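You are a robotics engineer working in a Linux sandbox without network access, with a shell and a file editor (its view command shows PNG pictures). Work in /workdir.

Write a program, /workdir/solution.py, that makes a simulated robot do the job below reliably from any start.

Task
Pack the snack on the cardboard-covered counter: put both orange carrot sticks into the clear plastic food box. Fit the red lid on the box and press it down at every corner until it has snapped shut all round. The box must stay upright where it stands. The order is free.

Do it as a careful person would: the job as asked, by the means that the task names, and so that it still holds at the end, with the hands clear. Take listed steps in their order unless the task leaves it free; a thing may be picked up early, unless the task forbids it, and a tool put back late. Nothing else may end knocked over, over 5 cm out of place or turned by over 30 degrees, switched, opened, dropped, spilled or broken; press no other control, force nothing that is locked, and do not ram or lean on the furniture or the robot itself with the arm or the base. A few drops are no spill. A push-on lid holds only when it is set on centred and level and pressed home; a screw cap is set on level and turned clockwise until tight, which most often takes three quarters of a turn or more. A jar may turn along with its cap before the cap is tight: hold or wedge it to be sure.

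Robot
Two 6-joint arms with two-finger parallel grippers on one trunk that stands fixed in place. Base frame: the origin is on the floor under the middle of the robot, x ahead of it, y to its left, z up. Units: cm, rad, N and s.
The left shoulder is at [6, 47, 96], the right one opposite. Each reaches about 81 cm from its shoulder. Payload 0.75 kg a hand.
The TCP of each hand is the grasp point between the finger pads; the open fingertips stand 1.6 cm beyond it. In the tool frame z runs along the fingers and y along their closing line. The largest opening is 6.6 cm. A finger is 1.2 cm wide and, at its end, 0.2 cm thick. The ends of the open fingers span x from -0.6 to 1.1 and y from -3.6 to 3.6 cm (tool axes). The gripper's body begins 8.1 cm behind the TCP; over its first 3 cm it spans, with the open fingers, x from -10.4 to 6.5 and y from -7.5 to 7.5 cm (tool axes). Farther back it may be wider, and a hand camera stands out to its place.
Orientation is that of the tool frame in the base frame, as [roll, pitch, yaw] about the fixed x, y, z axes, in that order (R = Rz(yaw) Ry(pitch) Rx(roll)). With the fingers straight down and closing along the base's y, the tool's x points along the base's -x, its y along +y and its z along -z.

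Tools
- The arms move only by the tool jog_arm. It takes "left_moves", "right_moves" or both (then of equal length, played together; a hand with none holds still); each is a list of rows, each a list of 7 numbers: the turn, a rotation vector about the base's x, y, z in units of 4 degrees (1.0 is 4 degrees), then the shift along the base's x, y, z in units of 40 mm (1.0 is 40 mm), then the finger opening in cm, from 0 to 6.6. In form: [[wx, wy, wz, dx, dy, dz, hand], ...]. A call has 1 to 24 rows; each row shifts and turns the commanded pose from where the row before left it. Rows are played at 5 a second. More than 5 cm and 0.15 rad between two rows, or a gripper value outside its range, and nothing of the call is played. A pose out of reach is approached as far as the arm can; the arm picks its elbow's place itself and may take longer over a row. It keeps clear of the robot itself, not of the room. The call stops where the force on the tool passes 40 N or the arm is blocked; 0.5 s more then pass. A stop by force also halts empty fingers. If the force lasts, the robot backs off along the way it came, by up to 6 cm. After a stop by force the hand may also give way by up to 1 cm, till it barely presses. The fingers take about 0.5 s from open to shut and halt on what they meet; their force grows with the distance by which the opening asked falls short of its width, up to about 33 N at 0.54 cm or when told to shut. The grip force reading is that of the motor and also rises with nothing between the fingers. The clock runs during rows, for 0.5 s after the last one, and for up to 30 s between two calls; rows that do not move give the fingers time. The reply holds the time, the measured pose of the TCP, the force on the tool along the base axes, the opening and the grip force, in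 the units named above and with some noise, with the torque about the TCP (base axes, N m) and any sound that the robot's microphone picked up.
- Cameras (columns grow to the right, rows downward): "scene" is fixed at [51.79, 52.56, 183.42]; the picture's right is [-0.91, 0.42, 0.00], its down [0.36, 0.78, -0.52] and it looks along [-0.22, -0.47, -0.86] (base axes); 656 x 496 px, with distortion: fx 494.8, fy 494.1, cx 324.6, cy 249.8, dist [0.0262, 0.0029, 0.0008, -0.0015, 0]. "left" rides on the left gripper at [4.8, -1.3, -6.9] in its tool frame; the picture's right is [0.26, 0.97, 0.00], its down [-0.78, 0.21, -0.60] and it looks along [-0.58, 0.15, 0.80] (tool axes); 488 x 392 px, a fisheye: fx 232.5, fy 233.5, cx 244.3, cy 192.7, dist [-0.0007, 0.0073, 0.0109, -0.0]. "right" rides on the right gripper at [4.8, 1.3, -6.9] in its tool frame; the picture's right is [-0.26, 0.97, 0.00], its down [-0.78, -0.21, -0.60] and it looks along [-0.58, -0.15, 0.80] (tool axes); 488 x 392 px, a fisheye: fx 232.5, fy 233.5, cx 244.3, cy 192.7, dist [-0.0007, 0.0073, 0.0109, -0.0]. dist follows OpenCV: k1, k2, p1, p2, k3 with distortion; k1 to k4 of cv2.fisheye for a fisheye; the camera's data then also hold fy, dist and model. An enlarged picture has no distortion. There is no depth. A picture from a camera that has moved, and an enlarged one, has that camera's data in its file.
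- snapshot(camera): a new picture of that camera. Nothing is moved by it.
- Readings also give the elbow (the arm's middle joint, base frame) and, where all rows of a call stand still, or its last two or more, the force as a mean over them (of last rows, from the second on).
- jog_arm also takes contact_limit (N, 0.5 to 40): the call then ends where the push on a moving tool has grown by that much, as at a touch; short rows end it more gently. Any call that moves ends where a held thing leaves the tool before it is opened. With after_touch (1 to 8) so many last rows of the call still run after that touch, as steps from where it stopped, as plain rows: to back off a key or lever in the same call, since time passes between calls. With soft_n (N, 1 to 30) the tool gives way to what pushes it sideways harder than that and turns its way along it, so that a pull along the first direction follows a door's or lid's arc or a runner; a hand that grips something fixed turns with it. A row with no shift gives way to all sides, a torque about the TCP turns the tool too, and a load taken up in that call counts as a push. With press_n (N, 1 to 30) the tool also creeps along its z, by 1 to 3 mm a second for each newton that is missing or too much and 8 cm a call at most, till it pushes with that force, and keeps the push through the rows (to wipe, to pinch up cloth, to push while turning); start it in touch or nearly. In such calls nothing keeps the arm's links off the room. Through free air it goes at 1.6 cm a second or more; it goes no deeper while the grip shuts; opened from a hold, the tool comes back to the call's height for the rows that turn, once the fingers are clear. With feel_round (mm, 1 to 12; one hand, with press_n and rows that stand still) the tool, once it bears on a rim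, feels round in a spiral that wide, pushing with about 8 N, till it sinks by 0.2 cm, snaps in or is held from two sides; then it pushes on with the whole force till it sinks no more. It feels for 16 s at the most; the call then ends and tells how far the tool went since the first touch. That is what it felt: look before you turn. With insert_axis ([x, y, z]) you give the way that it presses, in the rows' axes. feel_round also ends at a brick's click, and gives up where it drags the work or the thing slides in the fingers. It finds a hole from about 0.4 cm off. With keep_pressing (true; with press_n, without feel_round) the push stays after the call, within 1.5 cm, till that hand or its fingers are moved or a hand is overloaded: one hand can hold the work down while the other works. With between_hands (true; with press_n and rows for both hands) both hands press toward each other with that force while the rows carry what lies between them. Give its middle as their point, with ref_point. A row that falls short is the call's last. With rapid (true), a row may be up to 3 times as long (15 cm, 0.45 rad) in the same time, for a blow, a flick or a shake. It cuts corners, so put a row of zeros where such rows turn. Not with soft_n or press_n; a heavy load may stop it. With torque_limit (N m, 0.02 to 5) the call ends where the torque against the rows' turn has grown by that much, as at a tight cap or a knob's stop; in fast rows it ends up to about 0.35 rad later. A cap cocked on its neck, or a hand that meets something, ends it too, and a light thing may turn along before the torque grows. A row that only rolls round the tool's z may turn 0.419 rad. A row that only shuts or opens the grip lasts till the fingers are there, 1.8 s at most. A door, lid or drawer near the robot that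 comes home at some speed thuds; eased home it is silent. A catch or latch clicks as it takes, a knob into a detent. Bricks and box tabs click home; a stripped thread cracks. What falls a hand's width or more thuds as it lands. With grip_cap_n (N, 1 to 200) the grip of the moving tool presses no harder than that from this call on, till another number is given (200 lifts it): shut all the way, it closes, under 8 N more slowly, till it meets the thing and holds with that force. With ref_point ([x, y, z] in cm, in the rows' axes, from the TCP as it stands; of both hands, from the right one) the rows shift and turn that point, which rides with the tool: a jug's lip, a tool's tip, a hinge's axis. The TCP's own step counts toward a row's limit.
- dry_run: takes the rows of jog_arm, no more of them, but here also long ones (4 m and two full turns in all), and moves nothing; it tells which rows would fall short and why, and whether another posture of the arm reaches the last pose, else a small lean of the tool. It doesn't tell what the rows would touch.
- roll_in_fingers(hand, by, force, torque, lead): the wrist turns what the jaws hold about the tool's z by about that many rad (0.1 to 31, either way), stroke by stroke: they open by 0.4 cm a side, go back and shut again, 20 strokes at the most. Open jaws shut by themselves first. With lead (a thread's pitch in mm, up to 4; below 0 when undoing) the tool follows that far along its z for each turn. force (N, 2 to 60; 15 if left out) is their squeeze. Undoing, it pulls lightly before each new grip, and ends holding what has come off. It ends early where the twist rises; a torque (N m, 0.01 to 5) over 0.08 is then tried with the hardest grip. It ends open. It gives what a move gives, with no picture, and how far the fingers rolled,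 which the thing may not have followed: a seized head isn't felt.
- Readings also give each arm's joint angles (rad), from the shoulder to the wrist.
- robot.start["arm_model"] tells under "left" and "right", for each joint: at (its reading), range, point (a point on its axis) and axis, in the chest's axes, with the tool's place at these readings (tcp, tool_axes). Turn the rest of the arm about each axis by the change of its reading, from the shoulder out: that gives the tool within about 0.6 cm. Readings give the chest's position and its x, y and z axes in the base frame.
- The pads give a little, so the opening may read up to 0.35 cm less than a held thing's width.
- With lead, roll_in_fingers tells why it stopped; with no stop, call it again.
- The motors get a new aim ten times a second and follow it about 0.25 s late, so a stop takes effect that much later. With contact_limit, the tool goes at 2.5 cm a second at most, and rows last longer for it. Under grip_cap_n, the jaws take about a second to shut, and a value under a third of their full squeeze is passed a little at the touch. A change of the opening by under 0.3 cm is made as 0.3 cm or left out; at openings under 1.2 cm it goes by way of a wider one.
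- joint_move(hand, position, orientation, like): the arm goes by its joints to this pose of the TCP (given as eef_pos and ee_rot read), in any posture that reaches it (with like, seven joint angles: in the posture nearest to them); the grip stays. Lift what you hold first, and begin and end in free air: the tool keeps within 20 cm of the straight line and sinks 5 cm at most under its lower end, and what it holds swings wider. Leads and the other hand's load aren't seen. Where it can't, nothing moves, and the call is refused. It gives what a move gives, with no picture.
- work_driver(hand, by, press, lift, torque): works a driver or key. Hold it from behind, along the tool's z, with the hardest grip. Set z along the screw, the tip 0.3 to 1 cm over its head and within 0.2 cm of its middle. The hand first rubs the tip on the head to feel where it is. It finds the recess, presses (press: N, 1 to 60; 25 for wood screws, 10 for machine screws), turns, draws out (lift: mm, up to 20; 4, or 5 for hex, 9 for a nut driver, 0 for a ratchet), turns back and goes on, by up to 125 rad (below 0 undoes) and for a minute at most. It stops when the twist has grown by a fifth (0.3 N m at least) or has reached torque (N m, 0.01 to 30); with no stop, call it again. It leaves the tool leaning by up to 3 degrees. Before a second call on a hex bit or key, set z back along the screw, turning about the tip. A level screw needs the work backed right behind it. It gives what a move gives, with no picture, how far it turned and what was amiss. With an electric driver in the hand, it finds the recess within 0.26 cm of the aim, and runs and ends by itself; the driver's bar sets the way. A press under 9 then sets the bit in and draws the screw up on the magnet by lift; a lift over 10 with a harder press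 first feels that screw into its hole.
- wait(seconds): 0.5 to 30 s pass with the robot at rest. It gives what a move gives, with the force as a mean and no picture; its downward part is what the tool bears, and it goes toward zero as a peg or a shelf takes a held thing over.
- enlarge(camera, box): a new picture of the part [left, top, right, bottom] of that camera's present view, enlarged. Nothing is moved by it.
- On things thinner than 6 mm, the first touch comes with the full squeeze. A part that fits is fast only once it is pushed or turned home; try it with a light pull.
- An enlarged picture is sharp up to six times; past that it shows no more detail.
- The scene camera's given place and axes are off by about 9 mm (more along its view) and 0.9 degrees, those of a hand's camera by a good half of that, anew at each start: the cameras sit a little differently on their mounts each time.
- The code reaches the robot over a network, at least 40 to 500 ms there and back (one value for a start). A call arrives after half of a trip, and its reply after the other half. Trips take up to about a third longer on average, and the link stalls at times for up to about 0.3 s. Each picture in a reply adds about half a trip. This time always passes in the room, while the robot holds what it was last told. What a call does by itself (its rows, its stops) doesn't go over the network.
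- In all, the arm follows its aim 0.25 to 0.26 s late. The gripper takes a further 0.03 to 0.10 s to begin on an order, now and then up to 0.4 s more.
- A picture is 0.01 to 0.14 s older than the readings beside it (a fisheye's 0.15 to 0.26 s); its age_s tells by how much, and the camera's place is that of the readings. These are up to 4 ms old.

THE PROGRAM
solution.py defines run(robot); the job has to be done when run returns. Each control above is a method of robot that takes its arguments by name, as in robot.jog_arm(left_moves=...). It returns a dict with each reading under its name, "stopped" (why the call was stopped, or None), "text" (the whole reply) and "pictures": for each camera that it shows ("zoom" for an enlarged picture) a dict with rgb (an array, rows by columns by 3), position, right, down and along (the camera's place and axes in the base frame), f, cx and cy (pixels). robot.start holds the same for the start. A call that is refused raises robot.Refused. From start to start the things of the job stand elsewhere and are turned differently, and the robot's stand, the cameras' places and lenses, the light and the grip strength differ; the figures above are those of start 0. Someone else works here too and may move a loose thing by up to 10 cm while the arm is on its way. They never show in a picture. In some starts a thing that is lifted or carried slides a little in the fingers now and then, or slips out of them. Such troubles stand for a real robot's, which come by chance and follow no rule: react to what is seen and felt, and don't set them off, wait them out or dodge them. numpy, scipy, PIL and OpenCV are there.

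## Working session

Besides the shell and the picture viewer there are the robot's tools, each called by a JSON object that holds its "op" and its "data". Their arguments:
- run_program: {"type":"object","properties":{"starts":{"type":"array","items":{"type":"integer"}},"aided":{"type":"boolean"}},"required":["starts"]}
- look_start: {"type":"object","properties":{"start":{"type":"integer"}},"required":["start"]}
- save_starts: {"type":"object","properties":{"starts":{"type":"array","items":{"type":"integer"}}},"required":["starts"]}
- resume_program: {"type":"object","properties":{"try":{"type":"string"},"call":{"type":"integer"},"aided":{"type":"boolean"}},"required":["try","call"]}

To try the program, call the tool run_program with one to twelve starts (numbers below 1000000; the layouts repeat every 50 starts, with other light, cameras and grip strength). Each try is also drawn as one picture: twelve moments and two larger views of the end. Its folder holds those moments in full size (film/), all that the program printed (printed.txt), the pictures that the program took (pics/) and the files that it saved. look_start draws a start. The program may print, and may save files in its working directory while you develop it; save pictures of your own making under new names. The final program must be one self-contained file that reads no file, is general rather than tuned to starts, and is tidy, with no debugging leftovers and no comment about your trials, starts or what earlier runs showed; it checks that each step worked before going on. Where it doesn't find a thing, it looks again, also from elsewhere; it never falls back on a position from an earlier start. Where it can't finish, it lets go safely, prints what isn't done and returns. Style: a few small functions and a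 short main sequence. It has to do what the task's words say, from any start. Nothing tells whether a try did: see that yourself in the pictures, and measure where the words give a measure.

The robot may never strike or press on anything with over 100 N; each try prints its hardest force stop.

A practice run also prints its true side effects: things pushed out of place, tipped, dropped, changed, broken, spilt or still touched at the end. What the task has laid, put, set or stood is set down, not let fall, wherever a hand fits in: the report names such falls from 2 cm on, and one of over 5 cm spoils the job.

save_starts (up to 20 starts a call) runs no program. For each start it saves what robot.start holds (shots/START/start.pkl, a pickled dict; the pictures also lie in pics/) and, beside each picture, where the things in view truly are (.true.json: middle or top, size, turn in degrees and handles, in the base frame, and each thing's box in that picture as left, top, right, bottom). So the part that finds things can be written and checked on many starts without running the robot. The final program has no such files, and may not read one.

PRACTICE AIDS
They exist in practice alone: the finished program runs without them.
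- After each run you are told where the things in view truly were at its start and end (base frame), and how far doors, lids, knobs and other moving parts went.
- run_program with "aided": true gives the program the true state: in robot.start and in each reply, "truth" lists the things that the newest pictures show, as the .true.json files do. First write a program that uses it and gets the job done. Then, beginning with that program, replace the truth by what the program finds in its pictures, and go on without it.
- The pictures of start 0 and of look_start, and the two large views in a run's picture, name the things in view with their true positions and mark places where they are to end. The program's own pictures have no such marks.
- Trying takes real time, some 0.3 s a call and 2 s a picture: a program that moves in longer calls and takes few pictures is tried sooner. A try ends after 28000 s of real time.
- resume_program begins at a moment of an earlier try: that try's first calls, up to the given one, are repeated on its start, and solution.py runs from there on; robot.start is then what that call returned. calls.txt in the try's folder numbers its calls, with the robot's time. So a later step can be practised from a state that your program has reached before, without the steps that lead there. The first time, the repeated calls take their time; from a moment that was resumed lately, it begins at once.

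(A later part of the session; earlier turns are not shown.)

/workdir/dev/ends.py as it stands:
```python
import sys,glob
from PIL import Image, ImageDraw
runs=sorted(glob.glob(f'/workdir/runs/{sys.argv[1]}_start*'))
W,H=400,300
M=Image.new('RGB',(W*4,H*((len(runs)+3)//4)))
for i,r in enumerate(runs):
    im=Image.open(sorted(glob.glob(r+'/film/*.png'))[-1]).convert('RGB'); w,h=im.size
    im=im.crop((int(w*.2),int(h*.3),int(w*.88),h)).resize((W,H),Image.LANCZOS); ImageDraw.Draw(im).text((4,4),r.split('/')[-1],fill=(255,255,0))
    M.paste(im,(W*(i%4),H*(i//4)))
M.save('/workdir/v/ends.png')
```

View /workdir/v/ends.png

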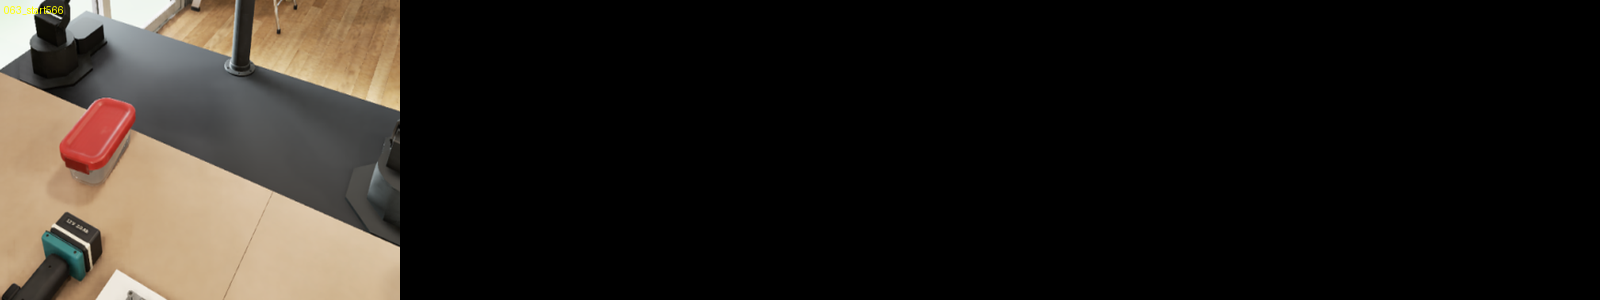

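{"op": "run_program", "data": {"starts": [576,626,601,603,609,614,632,636,641,647], "aided": false}}

```text
start 576: the program ran to its end; ended at 411 s after 234 calls; force stops 0; side effects: none; picture: runs/064_start576/film.png
truly, at the start (base frame, cm): carrot stick middle [36.8, 14.4, 92.0], turned 46.0 degrees; food box middle [44.5, -3.7, 94.5], turned -177.0 degrees; carrot stick middle [39.1, 27.6, 92.0], turned -116.0 degrees; lid middle [36.0, -22.0, 93.3], turned -90.0 degrees; battery pack middle [56.9, 6.0, 94.1], turned -90.0 degrees; outer right hinge screw middle [59.7, 18.6, 94.6], slid to 0.0 (shut 0.0, open 1.2); inner right hinge screw middle [59.7, 23.4, 94.6], slid to 0.0 (shut 0.0, open 1.2); right door hinge middle [61.8, 21.0, 93.8], slid to -0.0 (shut 0.0, open 0.8)
truly, at the end (base frame, cm): carrot stick middle [44.9, -5.5, 92.4], turned -3.0 degrees; food box middle [44.9, -3.1, 94.5], turned -179.0 degrees; carrot stick middle [45.2, -3.2, 92.4], turned -176.0 degrees; countertop sample middle [43.0, -63.5, 94.5], turned -90.0 degrees; countertop sample middle [42.9, -63.6, 92.5], turned -93.0 degrees; countertop sample middle [43.1, -76.1, 94.5], turned -90.0 degrees; countertop sample middle [43.0, -76.2, 92.5], turned -87.0 degrees
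truly, parts that move: outer right hinge screw slides from 0 (shut) to 12 (open) mm: 0 at the start, 0 to 0 on the way, 0 at the end; inner right hinge screw slides from 0 (shut) to 12 (open) mm: 0 at the start, 0 to 0 on the way, 0 at the end; right door hinge slides from 0 (shut) to 8 (open) mm: -0 at the start, -0 to -0 on the way, -0 at the end; outer left hinge screw slides from 0 (shut) to 12 (open) mm: 0 at the start, 0 to 0 on the way, 0 at the end; inner left hinge screw slides from 0 (shut) to 12 (open) mm: 0 at the start, 0 to 0 on the way, 0 at the end; cordless driver trigger slides from 0 (shut) to 8 (open) mm: -0 at the start, -0 to -0 on the way, -0 at the end; driver bit turns from 0 (shut) to 360 (open) degrees: -0 at the start, -0 to -0 on the way, -0 at the end; left door hinge slides from 0 (shut) to 8 (open) mm: -0 at the start, -0 to -0 on the way, -0 at the end
Done: both carrot sticks are in the box, and the lid has snapped shut.

start 626: the program ran to its end; ended at 411 s after 244 calls; force stops 0; side effects: none; picture: runs/064_start626/film.png
truly, at the start (base frame, cm): carrot stick middle [36.8, 14.4, 92.0], turned 46.0 degrees; food box middle [44.5, -3.7, 94.5], turned -177.0 degrees; carrot stick middle [39.1, 27.6, 92.0], turned -116.0 degrees; countertop sample middle [43.0, -63.5, 94.5], turned -90.0 degrees; countertop sample middle [43.0, -63.6, 92.5], turned -92.0 degrees; lid middle [36.0, -22.0, 93.3], turned -90.0 degrees; battery pack middle [56.9, 6.0, 94.1], turned -90.0 degrees; outer right hinge screw middle [59.7, 18.6, 94.6], slid to 0.0 (shut 0.0, open 1.2); inner right hinge screw middle [59.7, 23.4, 94.6], slid to 0.0 (shut 0.0, open 1.2); countertop sample middle [43.1, -76.1, 94.5],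 turned -90.0 degrees; right door hinge middle [61.8, 21.0, 93.8], slid to -0.0 (shut 0.0, open 0.8); countertop sample middle [43.1, -76.2, 92.5], turned -87.0 degrees; quartz offcut middle [67.0, -54.0, 92.5], turned -87.0 degrees
truly, at the end (base frame, cm): carrot stick middle [45.4, -7.0, 92.4], turned 6.0 degrees; food box middle [44.4, -4.8, 94.5], turned 180.0 degrees; carrot stick middle [44.8, -4.9, 92.4], turned -175.0 degrees; countertop sample middle [43.0, -63.5, 94.5], turned -90.0 degrees; countertop sample middle [43.0, -63.6, 92.5], turned -92.0 degrees; countertop sample middle [43.1, -76.1, 94.5], turned -90.0 degrees; countertop sample middle [43.1, -76.2, 92.5], turned -87.0 degrees
truly, parts that move: outer right hinge screw slides from 0 (shut) to 12 (open) mm: 0 at the start, 0 to 0 on the way, 0 at the end; inner right hinge screw slides from 0 (shut) to 12 (open) mm: 0 at the start, 0 to 0 on the way, 0 at the end; right door hinge slides from 0 (shut) to 8 (open) mm: -0 at the start, -0 to -0 on the way, -0 at the end; cordless driver trigger slides from 0 (shut) to 8 (open) mm: -0 at the start, -0 to -0 on the way, -0 at the end; driver bit turns from 0 (shut) to 360 (open) degrees: -0 at the start, -0 to -0 on the way, -0 at the end; inner left hinge screw slides from 0 (shut) to 12 (open) mm: 0 at the start, 0 to 0 on the way, 0 at the end; distance meter measure button slides from 0 (shut) to 3 (open) mm: -0 at the start, -0 to -0 on the way, -0 at the end; distance meter clear button slides from 0 (shut) to 3 (open) mm: -0 at the start, -0 to -0 on the way, -0 at the end
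Done: both carrot sticks are in the box, and the lid has snapped shut.

start 601: the program ran to its end; ended at 473 s after 251 calls; force stops 0; side effects: none; picture: runs/064_start601/film.png
truly, at the start (base frame, cm): carrot stick middle [46.5, 24.6, 92.0], turned -7.0 degrees; food box middle [41.2, -4.4, 94.5], turned -169.0 degrees; carrot stick middle [39.8, 17.6, 92.0], turned 127.0 degrees; lid middle [36.0, -27.0, 93.3], turned -90.0 degrees; battery pack middle [56.9, 1.0, 94.1], turned -90.0 degrees; outer right hinge screw middle [59.7, 13.6, 94.6], slid to 0.0 (shut 0.0, open 1.2); inner right hinge screw middle [59.7, 18.4, 94.6], slid to 0.0 (shut 0.0, open 1.2); right door hinge middle [61.8, 16.0, 93.8], slid to -0.0 (shut 0.0, open 0.8)
truly, at the end (base frame, cm): carrot stick middle [42.5, -6.5, 93.5], turned -169.0 degrees; food box middle [41.6, -4.8, 94.5], turned -170.0 degrees; carrot stick middle [42.6, -6.8, 92.4], turned 12.0 degrees; countertop sample middle [43.0, -68.5, 94.5], turned -90.0 degrees; countertop sample middle [42.9, -68.6, 92.5], turned -93.0 degrees
truly, parts that move: outer right hinge screw slides from 0 (shut) to 12 (open) mm: 0 at the start, 0 to 0 on the way, 0 at the end; inner right hinge screw slides from 0 (shut) to 12 (open) mm: 0 at the start, 0 to 0 on the way, 0 at the end; right door hinge slides from 0 (shut) to 8 (open) mm: -0 at the start, -0 to -0 on the way, -0 at the end; cordless driver trigger slides from 0 (shut) to 8 (open) mm: -0 at the start, -0 to -0 on the way, -0 at the end; driver bit turns from 0 (shut) to 360 (open) degrees: -0 at the start, -0 to -0 on the way, -0 at the end; driver direction switch turns from 0 (shut) to 50 (open) degrees: 0 at the start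, 0 to 0 on the way, 0 at the end; left door hinge slides from 0 (shut) to 8 (open) mm: -0 at the start, -0 to -0 on the way, -0 at the end; inner left hinge screw slides from 0 (shut) to 12 (open) mm: 0 at the start, 0 to 0 on the way, 0 at the end
A step has failed: the right arm was stopped: stopped in row 3 (right hand): the held thing left the tool; the commanded pose is now the measured one.
Done: both carrot sticks are in the box, and the lid has snapped shut.

start 603: the program ran to its end; ended at 481 s after 231 calls; force stops 0; side effects: none; picture: runs/064_start603/film.png
truly, at the start (base frame, cm): carrot stick middle [47.3, 17.2, 92.0], turned -112.0 degrees; food box middle [46.3, -1.7, 94.5], turned -55.0 degrees; carrot stick middle [38.3, 16.5, 92.0], turned -16.0 degrees; lid middle [41.0, -22.0, 93.3], turned -90.0 degrees; battery pack middle [61.9, 6.0, 94.1], turned -90.0 degrees
truly, at the end (base frame, cm): carrot stick middle [46.4, -1.8, 92.4], turned 130.0 degrees; food box middle [45.4, -1.7, 94.5], turned -56.0 degrees; carrot stick middle [45.8, -1.3, 93.5], turned -52.0 degrees; countertop sample middle [48.0, -63.5, 94.5], turned -90.0 degrees; countertop sample middle [47.9, -63.6, 92.5], turned -93.0 degrees
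truly, parts that move: cordless driver trigger slides from 0 (shut) to 8 (open) mm: -0 at the start, -0 to -0 on the way, -0 at the end; right door hinge slides from 0 (shut) to 8 (open) mm: -0 at the start, -0 to -0 on the way, -0 at the end; driver bit turns from 0 (shut) to 360 (open) degrees: -0 at the start, -0 to -0 on the way, -0 at the end; outer right hinge screw slides from 0 (shut) to 12 (open) mm: 0 at the start, 0 to 0 on the way, 0 at the end; inner right hinge screw slides from 0 (shut) to 12 (open) mm: 0 at the start, 0 to 0 on the way, 0 at the end; left door hinge slides from 0 (shut) to 8 (open) mm: -0 at the start, -0 to -0 on the way, -0 at the end; inner left hinge screw slides from 0 (shut) to 12 (open) mm: 0 at the start, 0 to 0 on the way, 0 at the end; outer left hinge screw slides from 0 (shut) to 12 (open) mm: 0 at the start, 0 to 0 on the way, 0 at the end
Done: both carrot sticks are in the box, and the lid has snapped shut.

start 609: the program ran to its end; ended at 341 s after 218 calls; force stops 0; side effects: none; picture: runs/064_start609/film.png
truly, at the start (base frame, cm): carrot stick middle [45.3, 17.6, 92.0], turned -89.0 degrees; food box middle [37.8, 2.3, 94.5], turned 20.0 degrees; carrot stick middle [36.6, 16.6, 92.0], turned -152.0 degrees; countertop sample middle [43.0, -63.5, 94.5], turned -90.0 degrees; countertop sample middle [43.0, -63.6, 92.5], turned -92.0 degrees; lid middle [36.0, -22.0, 93.3], turned -90.0 degrees; outer right hinge screw middle [59.7, 18.6, 94.6], slid to 0.0 (shut 0.0, open 1.2); inner right hinge screw middle [59.7, 23.4, 94.6], slid to 0.0 (shut 0.0, open 1.2); battery pack middle [56.9, 6.0, 94.1], turned -90.0 degrees; right door hinge middle [61.8, 21.0, 93.8], slid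 to -0.0 (shut 0.0, open 0.8); countertop sample middle [43.1, -76.1, 94.5], turned -90.0 degrees; countertop sample middle [43.1, -76.2, 92.5], turned -87.0 degrees; quartz offcut middle [67.0, -54.0, 92.5], turned -87.0 degrees
truly, at the end (base frame, cm): carrot stick middle [38.4, 1.2, 92.4], turned 18.0 degrees; food box middle [38.4, 1.7, 94.5], turned 19.0 degrees; carrot stick middle [38.6, 2.5, 92.5], turned -162.0 degrees; countertop sample middle [43.0, -63.5, 94.5], turned -90.0 degrees; countertop sample middle [43.0, -63.6, 92.5], turned -92.0 degrees; countertop sample middle [43.1, -76.1, 94.5], turned -90.0 degrees; countertop sample middle [43.1, -76.2, 92.5], turned -87.0 degrees
truly, parts that move: outer right hinge screw slides from 0 (shut) to 12 (open) mm: 0 at the start, 0 to 0 on the way, 0 at the end; inner right hinge screw slides from 0 (shut) to 12 (open) mm: 0 at the start, 0 to 0 on the way, 0 at the end; right door hinge slides from 0 (shut) to 8 (open) mm: -0 at the start, -0 to -0 on the way, -0 at the end; driver bit turns from 0 (shut) to 360 (open) degrees: -0 at the start, -0 to -0 on the way, -0 at the end; cordless driver trigger slides from 0 (shut) to 8 (open) mm: -0 at the start, -0 to -0 on the way, -0 at the end; inner left hinge screw slides from 0 (shut) to 12 (open) mm: 0 at the start, 0 to 0 on the way, 0 at the end; left door hinge slides from 0 (shut) to 8 (open) mm: -0 at the start, -0 to -0 on the way, -0 at the end; outer left hinge screw slides from 0 (shut) to 12 (open) mm: 0 at the start, 0 to 0 on the way, 0 at the end
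Done: both carrot sticks are in the box, and the lid has snapped shut.

start 614: the program ran to its end; ended at 362 s after 216 calls; force stops 0; side effects: none; picture: runs/064_start614/film.png
truly, at the start (base frame, cm): carrot stick middle [45.1, 25.3, 92.0], turned -71.0 degrees; food box middle [35.4, 0.8, 94.5], turned -156.0 degrees; carrot stick middle [36.4, 17.3, 92.0], turned 171.0 degrees; lid middle [31.0, -17.0, 93.3], turned -90.0 degrees; battery pack middle [51.9, 11.0, 94.1], turned -90.0 degrees; outer right hinge screw middle [54.7, 23.6, 94.6], slid to 0.0 (shut 0.0, open 1.2); inner right hinge screw middle [54.7, 28.4, 94.6], slid to 0.0 (shut 0.0, open 1.2); right door hinge middle [56.8, 26.0, 93.8], slid to -0.0 (shut 0.0, open 0.8); cordless driver trigger middle [63.1, 8.2, 94.1], slid to -0.0 (shut 0.0, open 0.8); cordless driver middle [62.2, 9.2, 94.1], turned -90.0 degrees; quartz offcut middle [62.0, -25.0, 92.5], turned -93.0 degrees
truly, at the end (base frame, cm): carrot stick middle [36.4, 0.7, 92.4], turned 21.0 degrees; food box middle [36.2, 0.3, 94.5], turned -157.0 degrees; carrot stick middle [36.3, 0.4, 93.5], turned -159.0 degrees; countertop sample middle [38.0, -58.5, 94.5], turned -90.0 degrees; countertop sample middle [37.9, -58.6, 92.5], turned -93.0 degrees; countertop sample middle [38.1, -71.1, 94.5], turned -90.0 degrees; countertop sample middle [38.0, -71.2, 92.5], turned -87.0 degrees; inner right hinge screw middle [54.7, 28.4, 94.6], slid to 0.0 (shut 0.0, open 1.2)
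truly, parts that move: outer right hinge screw slides from 0 (shut) to 12 (open) mm: 0 at the start, 0 to 0 on the way, 0 at the end; inner right hinge screw slides from 0 (shut) to 12 (open) mm: 0 at the start, 0 to 0 on the way, 0 at the end; right door hinge slides from 0 (shut) to 8 (open) mm: -0 at the start, -0 to -0 on the way, -0 at the end; cordless driver trigger slides from 0 (shut) to 8 (open) mm: -0 at the start, -0 to -0 on the way, -0 at the end; driver bit turns from 0 (shut) to 360 (open) degrees: -0 at the start, -0 to -0 on the way, -0 at the end; driver direction switch turns from 0 (shut) to 50 (open) degrees: 0 at the start, 0 to 0 on the way, 0 at the end; inner left hinge screw slides from 0 (shut) to 12 (open) mm: 0 at the start, 0 to 0 on the way, 0 at the end; left door hinge slides from 0 (shut) to 8 (open) mm: -0 at the start, -0 to -0 on the way, -0 at the end
Done: both carrot sticks are in the box, and the lid has snapped shut.

start 632: the program ran to its end; ended at 575 s after 315 calls; force stops 0; side effects: none; picture: runs/064_start632/film.png
truly, at the start (base frame, cm): carrot stick middle [52.5, 16.7, 92.0], turned -109.0 degrees; food box middle [42.9, -1.7, 94.5], turned -135.0 degrees; carrot stick middle [52.4, 28.3, 92.0], turned 174.0 degrees; lid middle [41.0, -22.0, 93.3], turned -90.0 degrees; battery pack middle [61.9, 6.0, 94.1], turned -90.0 degrees; outer right hinge screw middle [64.7, 18.6, 94.6], slid to 0.0 (shut 0.0, open 1.2)
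truly, at the end (base frame, cm): carrot stick middle [44.3, -0.6, 92.4], turned -132.0 degrees; food box middle [44.1, -0.4, 94.5], turned -132.0 degrees; carrot stick middle [46.3, -1.7, 92.4], turned -129.0 degrees; countertop sample middle [48.0, -63.5, 94.5], turned -90.0 degrees; countertop sample middle [47.9, -63.6, 92.5], turned -93.0 degrees
truly, parts that move: outer right hinge screw slides from 0 (shut) to 12 (open) mm: 0 at the start, 0 to 0 on the way, 0 at the end; cordless driver trigger slides from 0 (shut) to 8 (open) mm: -0 at the start, -0 to -0 on the way, -0 at the end; inner right hinge screw slides from 0 (shut) to 12 (open) mm: 0 at the start, 0 to 0 on the way, 0 at the end; right door hinge slides from 0 (shut) to 8 (open) mm: -0 at the start, -0 to -0 on the way, -0 at the end; driver bit turns from 0 (shut) to 360 (open) degrees: -0 at the start, -0 to -0 on the way, -0 at the end; left door hinge slides from 0 (shut) to 8 (open) mm: -0 at the start, -0 to -0 on the way, -0 at the end; outer left hinge screw slides from 0 (shut) to 12 (open) mm: 0 at the start, 0 to 0 on the way, 0 at the end; inner left hinge screw slides from 0 (shut) to 12 (open) mm: 0 at the start, 0 to 0 on the way, 0 at the end
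A step has failed: the lid has caught on the box.
A step has failed: the left camera does not find the box.
Done: both carrot sticks are in the box, and the lid has snapped shut.

start 636: the program ran to its end; ended at 352 s after 226 calls; force stops 0; side effects: none; picture: runs/064_start636/film.png
truly, at the start (base frame, cm): carrot stick middle [37.4, 27.9, 92.0], turned 71.0 degrees; food box middle [40.8, -2.9, 94.5], turned -49.0 degrees; carrot stick middle [35.5, 12.6, 92.0], turned -17.0 degrees; lid middle [36.0, -22.0, 93.3], turned -90.0 degrees; battery pack middle [56.9, 6.0, 94.1], turned -90.0 degrees; right door hinge middle [61.8, 21.0, 93.8], slid to -0.0 (shut 0.0, open 0.8)
truly, at the end (base frame, cm): carrot stick middle [40.4, -2.9, 92.4], turned -52.0 degrees; food box middle [40.3, -2.3, 94.5], turned -51.0 degrees; carrot stick middle [41.7, -0.4, 92.4], turned -47.0 degrees; countertop sample middle [43.0, -63.5, 94.5], turned -90.0 degrees; countertop sample middle [43.0, -63.6, 92.5], turned -92.0 degrees; countertop sample middle [43.1, -76.1, 94.5], turned -90.0 degrees; countertop sample middle [43.1, -76.2, 92.5], turned -87.0 degrees
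truly, parts that move: right door hinge slides from 0 (shut) to 8 (open) mm: -0 at the start, -0 to -0 on the way, -0 at the end; outer left hinge screw slides from 0 (shut) to 12 (open) mm: 0 at the start, 0 to 0 on the way, 0 at the end; cordless driver trigger slides from 0 (shut) to 8 (open) mm: -0 at the start, -0 to -0 on the way, -0 at the end; driver bit turns from 0 (shut) to 360 (open) degrees: -0 at the start, -0 to -0 on the way, -0 at the end; outer right hinge screw slides from 0 (shut) to 12 (open) mm: 0 at the start, 0 to 0 on the way, 0 at the end; inner right hinge screw slides from 0 (shut) to 12 (open) mm: 0 at the start, 0 to 0 on the way, 0 at the end; left door hinge slides from 0 (shut) to 8 (open) mm: -0 at the start, -0 to -0 on the way, -0 at the end; inner left hinge screw slides from 0 (shut) to 12 (open) mm: 0 at the start, 0 to 0 on the way, 0 at the end
Done: both carrot sticks are in the box, and the lid has snapped shut.

start 641: the program ran to its end; ended at 460 s after 229 calls; force stops 0; side effects: none; picture: runs/064_start641/film.png
truly, at the start (base frame, cm): carrot stick middle [34.4, 18.4, 92.0], turned 107.0 degrees; food box middle [37.7, -2.8, 94.5], turned -66.0 degrees; carrot stick middle [42.9, 31.0, 92.0], turned 45.0 degrees; lid middle [36.0, -22.0, 93.3], turned -90.0 degrees; battery pack middle [56.9, 6.0, 94.1], turned -90.0 degrees; outer right hinge screw middle [59.7, 18.6, 94.6], slid to 0.0 (shut 0.0, open 1.2); inner right hinge screw middle [59.7, 23.4, 94.6], slid to 0.0 (shut 0.0, open 1.2); right door hinge middle [61.8, 21.0, 93.8], slid to -0.0 (shut 0.0, open 0.8)
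truly, at the end (base frame, cm): carrot stick middle [36.9, -2.9, 93.5], turned 110.0 degrees; food box middle [37.0, -2.7, 94.5], turned -69.0 degrees; carrot stick middle [37.1, -3.1, 92.4], turned -67.0 degrees; countertop sample middle [43.0, -63.5, 94.5], turned -90.0 degrees; countertop sample middle [42.9, -63.6, 92.5], turned -93.0 degrees; countertop sample middle [43.1, -76.1, 94.5], turned -90.0 degrees; countertop sample middle [43.0, -76.2, 92.5], turned -87.0 degrees
truly, parts that move: outer right hinge screw slides from 0 (shut) to 12 (open) mm: 0 at the start, 0 to 0 on the way, 0 at the end; inner right hinge screw slides from 0 (shut) to 12 (open) mm: 0 at the start, 0 to 0 on the way, 0 at the end; right door hinge slides from 0 (shut) to 8 (open) mm: -0 at the start, -0 to -0 on the way, -0 at the end; cordless driver trigger slides from 0 (shut) to 8 (open) mm: -0 at the start, -0 to -0 on the way, -0 at the end; driver bit turns from 0 (shut) to 360 (open) degrees: -0 at the start, -0 to -0 on the way, -0 at the end; left door hinge slides from 0 (shut) to 8 (open) mm: -0 at the start, -0 to -0 on the way, -0 at the end; driver direction switch turns from 0 (shut) to 50 (open) degrees: 0 at the start, 0 to 0 on the way, 0 at the end; inner left hinge screw slides from 0 (shut) to 12 (open) mm: 0 at the start, 0 to 0 on the way, 0 at the end
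Done: both carrot sticks are in the box, and the lid has snapped shut.

start 647: the program ran to its end; ended at 354 s after 218 calls; force stops 0; side effects: none; picture: runs/064_start647/film.png
truly, at the start (base frame, cm): carrot stick middle [53.1, 25.4, 92.0], turned 84.0 degrees; food box middle [48.0, 5.2, 94.5], turned 176.0 degrees; carrot stick middle [44.4, 28.5, 92.0], turned 41.0 degrees; lid middle [41.0, -22.0, 93.3], turned -90.0 degrees; battery pack middle [61.9, 6.0, 94.1], turned -90.0 degrees
truly, at the end (base frame, cm): carrot stick middle [49.2, 3.2, 93.6], turned 171.0 degrees; food box middle [49.2, 3.9, 94.5], turned 175.0 degrees; carrot stick middle [49.4, 3.2, 92.5], turned -8.0 degrees; countertop sample middle [48.0, -63.5, 94.5], turned -90.0 degrees; countertop sample middle [47.9, -63.6, 92.5], turned -93.0 degrees
truly, parts that move: right door hinge slides from 0 (shut) to 8 (open) mm: -0 at the start, -0 to -0 on the way, -0 at the end; cordless driver trigger slides from 0 (shut) to 8 (open) mm: -0 at the start, -0 to -0 on the way, -0 at the end; driver bit turns from 0 (shut) to 360 (open) degrees: -0 at the start, -0 to -0 on the way, -0 at the end; outer right hinge screw slides from 0 (shut) to 12 (open) mm: 0 at the start, 0 to 0 on the way, 0 at the end; inner right hinge screw slides from 0 (shut) to 12 (open) mm: 0 at the start, 0 to 0 on the way, 0 at the end; left door hinge slides from 0 (shut) to 8 (open) mm: -0 at the start, -0 to -0 on the way, -0 at the end; inner left hinge screw slides from 0 (shut) to 12 (open) mm: 0 at the start, 0 to 0 on the way, 0 at the end; outer left hinge screw slides from 0 (shut) to 12 (open) mm: 0 at the start, 0 to 0 on the way, 0 at the end
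Done: both carrot sticks are in the box, and the lid has snapped shut.
```

```bash
cd /workdir; cmp solution.py runs/064_start601/solution.py && echo "final file = tested file"; python3 dev/ends.py 064; python3 - <<'EOF'
from PIL import Image
a=Image.open('/workdir/v/ends.png').convert('RGB'); f=Image.open('/workdir/runs/064_start601/film.png').convert('RGB').crop((0,0,1280,600))
W=Image.new('RGB',(a.width,a.height+600)); W.paste(a,(0,0)); W.paste(f,(0,a.height)); W.save('/workdir/v/a.png')
EOF
grep -c enlarge runs/064_start601/calls.txt; ls runs/064_start601/pics | grep png | tr '\n' ' ' | cut -c1-1100
```

```text
final file = tested file
10
000_left.png 000_right.png 000_scene.png 004_scene.png 008_right.png 011_right.png 013_scene.png 017_left.png 021_left.png 030_left.png 034_left.png 051_left.png 054_left.png 060_left.png 074_right.png 077_right.png 079_scene.png 082_left.png 086_left.png 094_left.png 098_left.png 111_left.png 113_left.png 119_left.png 131_right.png 133_right.png 136_scene.png 139_right.png 143_left.png 145_left.png 146_zoom.png 151_right.png 155_right.png 158_right.png 167_scene.png 170_right.png 173_right.png 178_left.png 180_left.png 181_zoom.png 186_right.png 190_right.png 193_right.png 200_zoom.png 203_zoom.png 208_zoom.png 212_zoom.png 215_zoom.png 218_zoom.png 220_zoom.png 223_zoom.png 229_right.png 233_right.png 246_right.png 259_right.png 270_right.png 282_right.png 290_right.png 
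```

View /workdir/v/a.png

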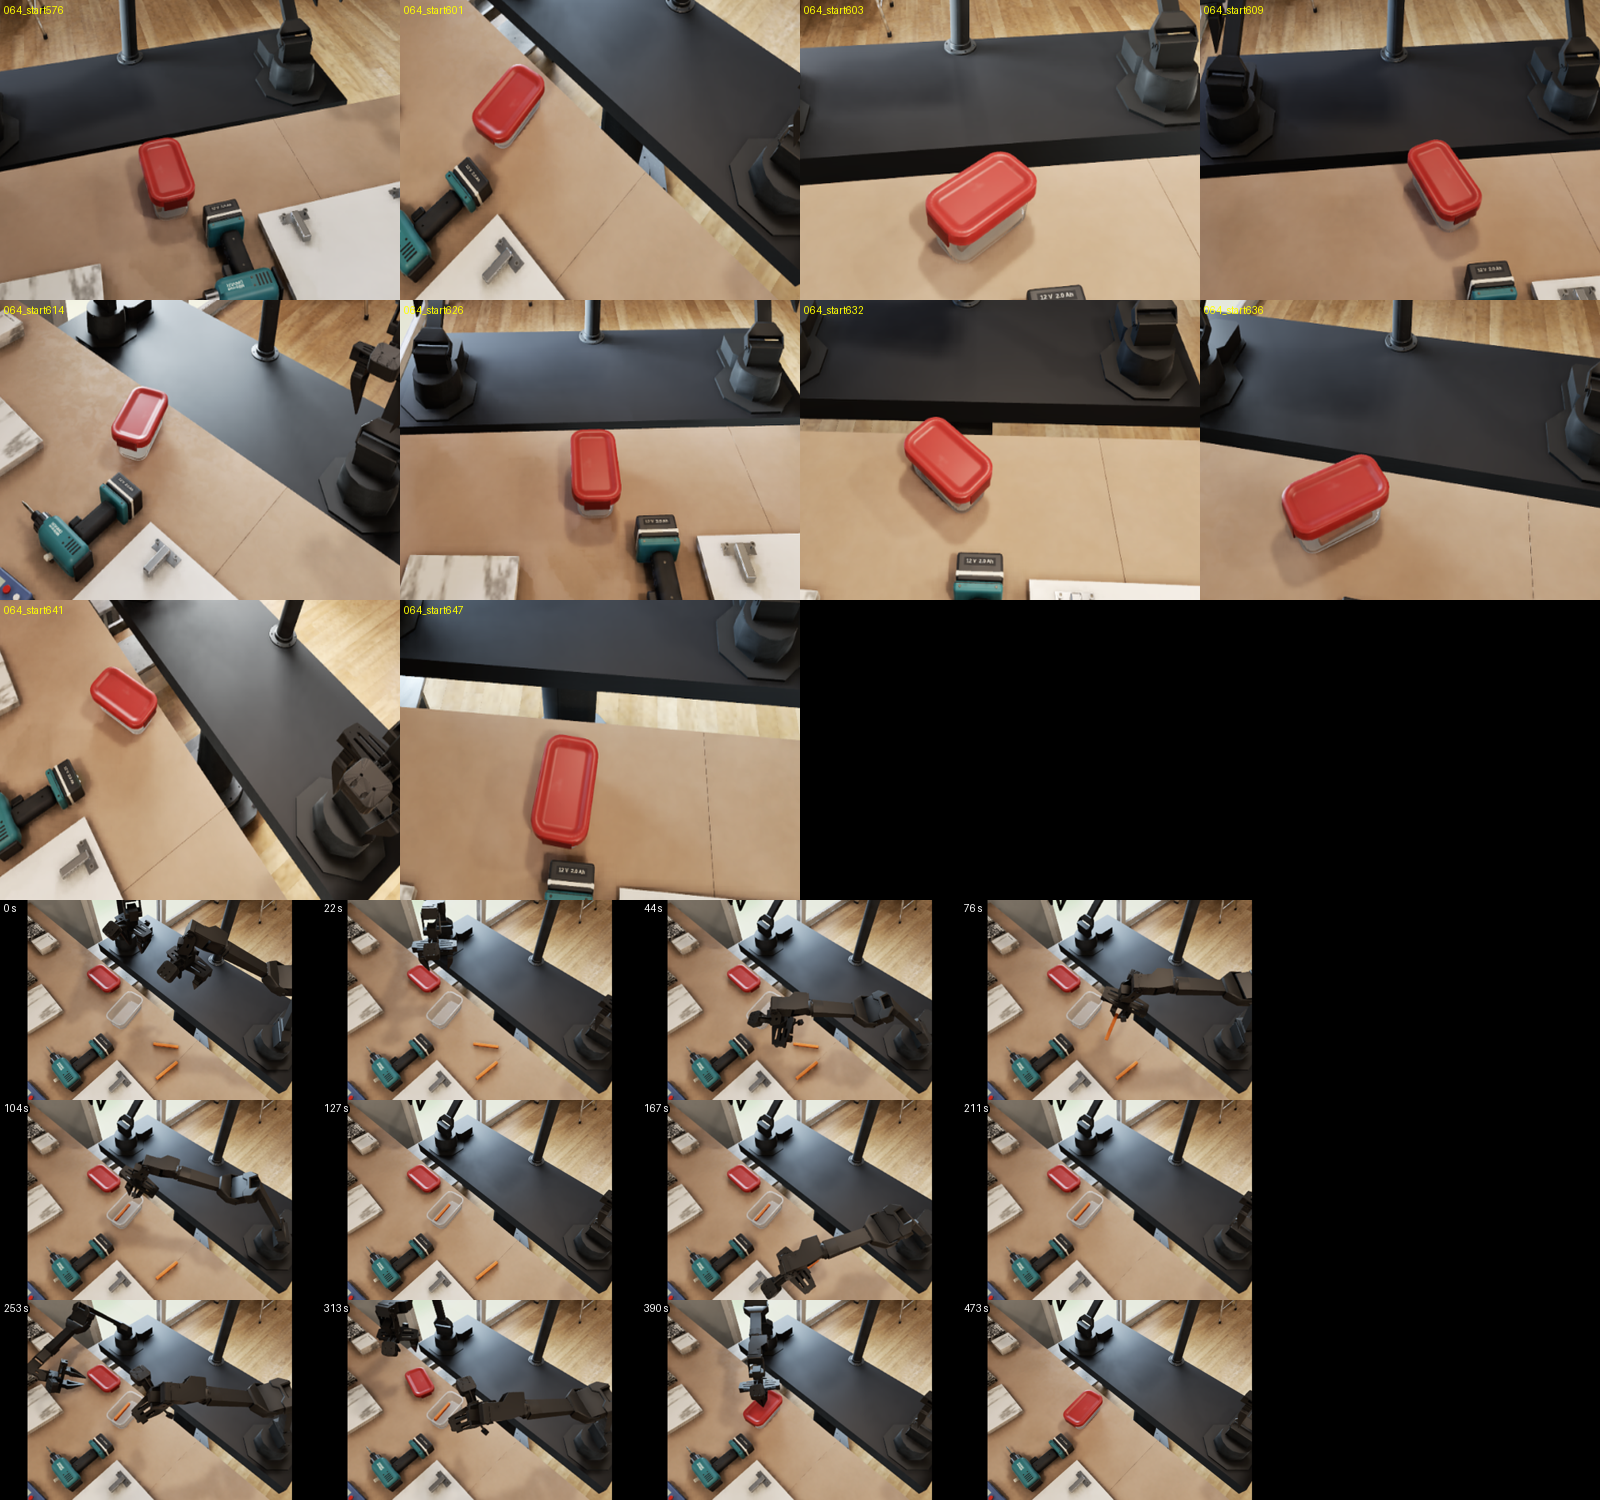

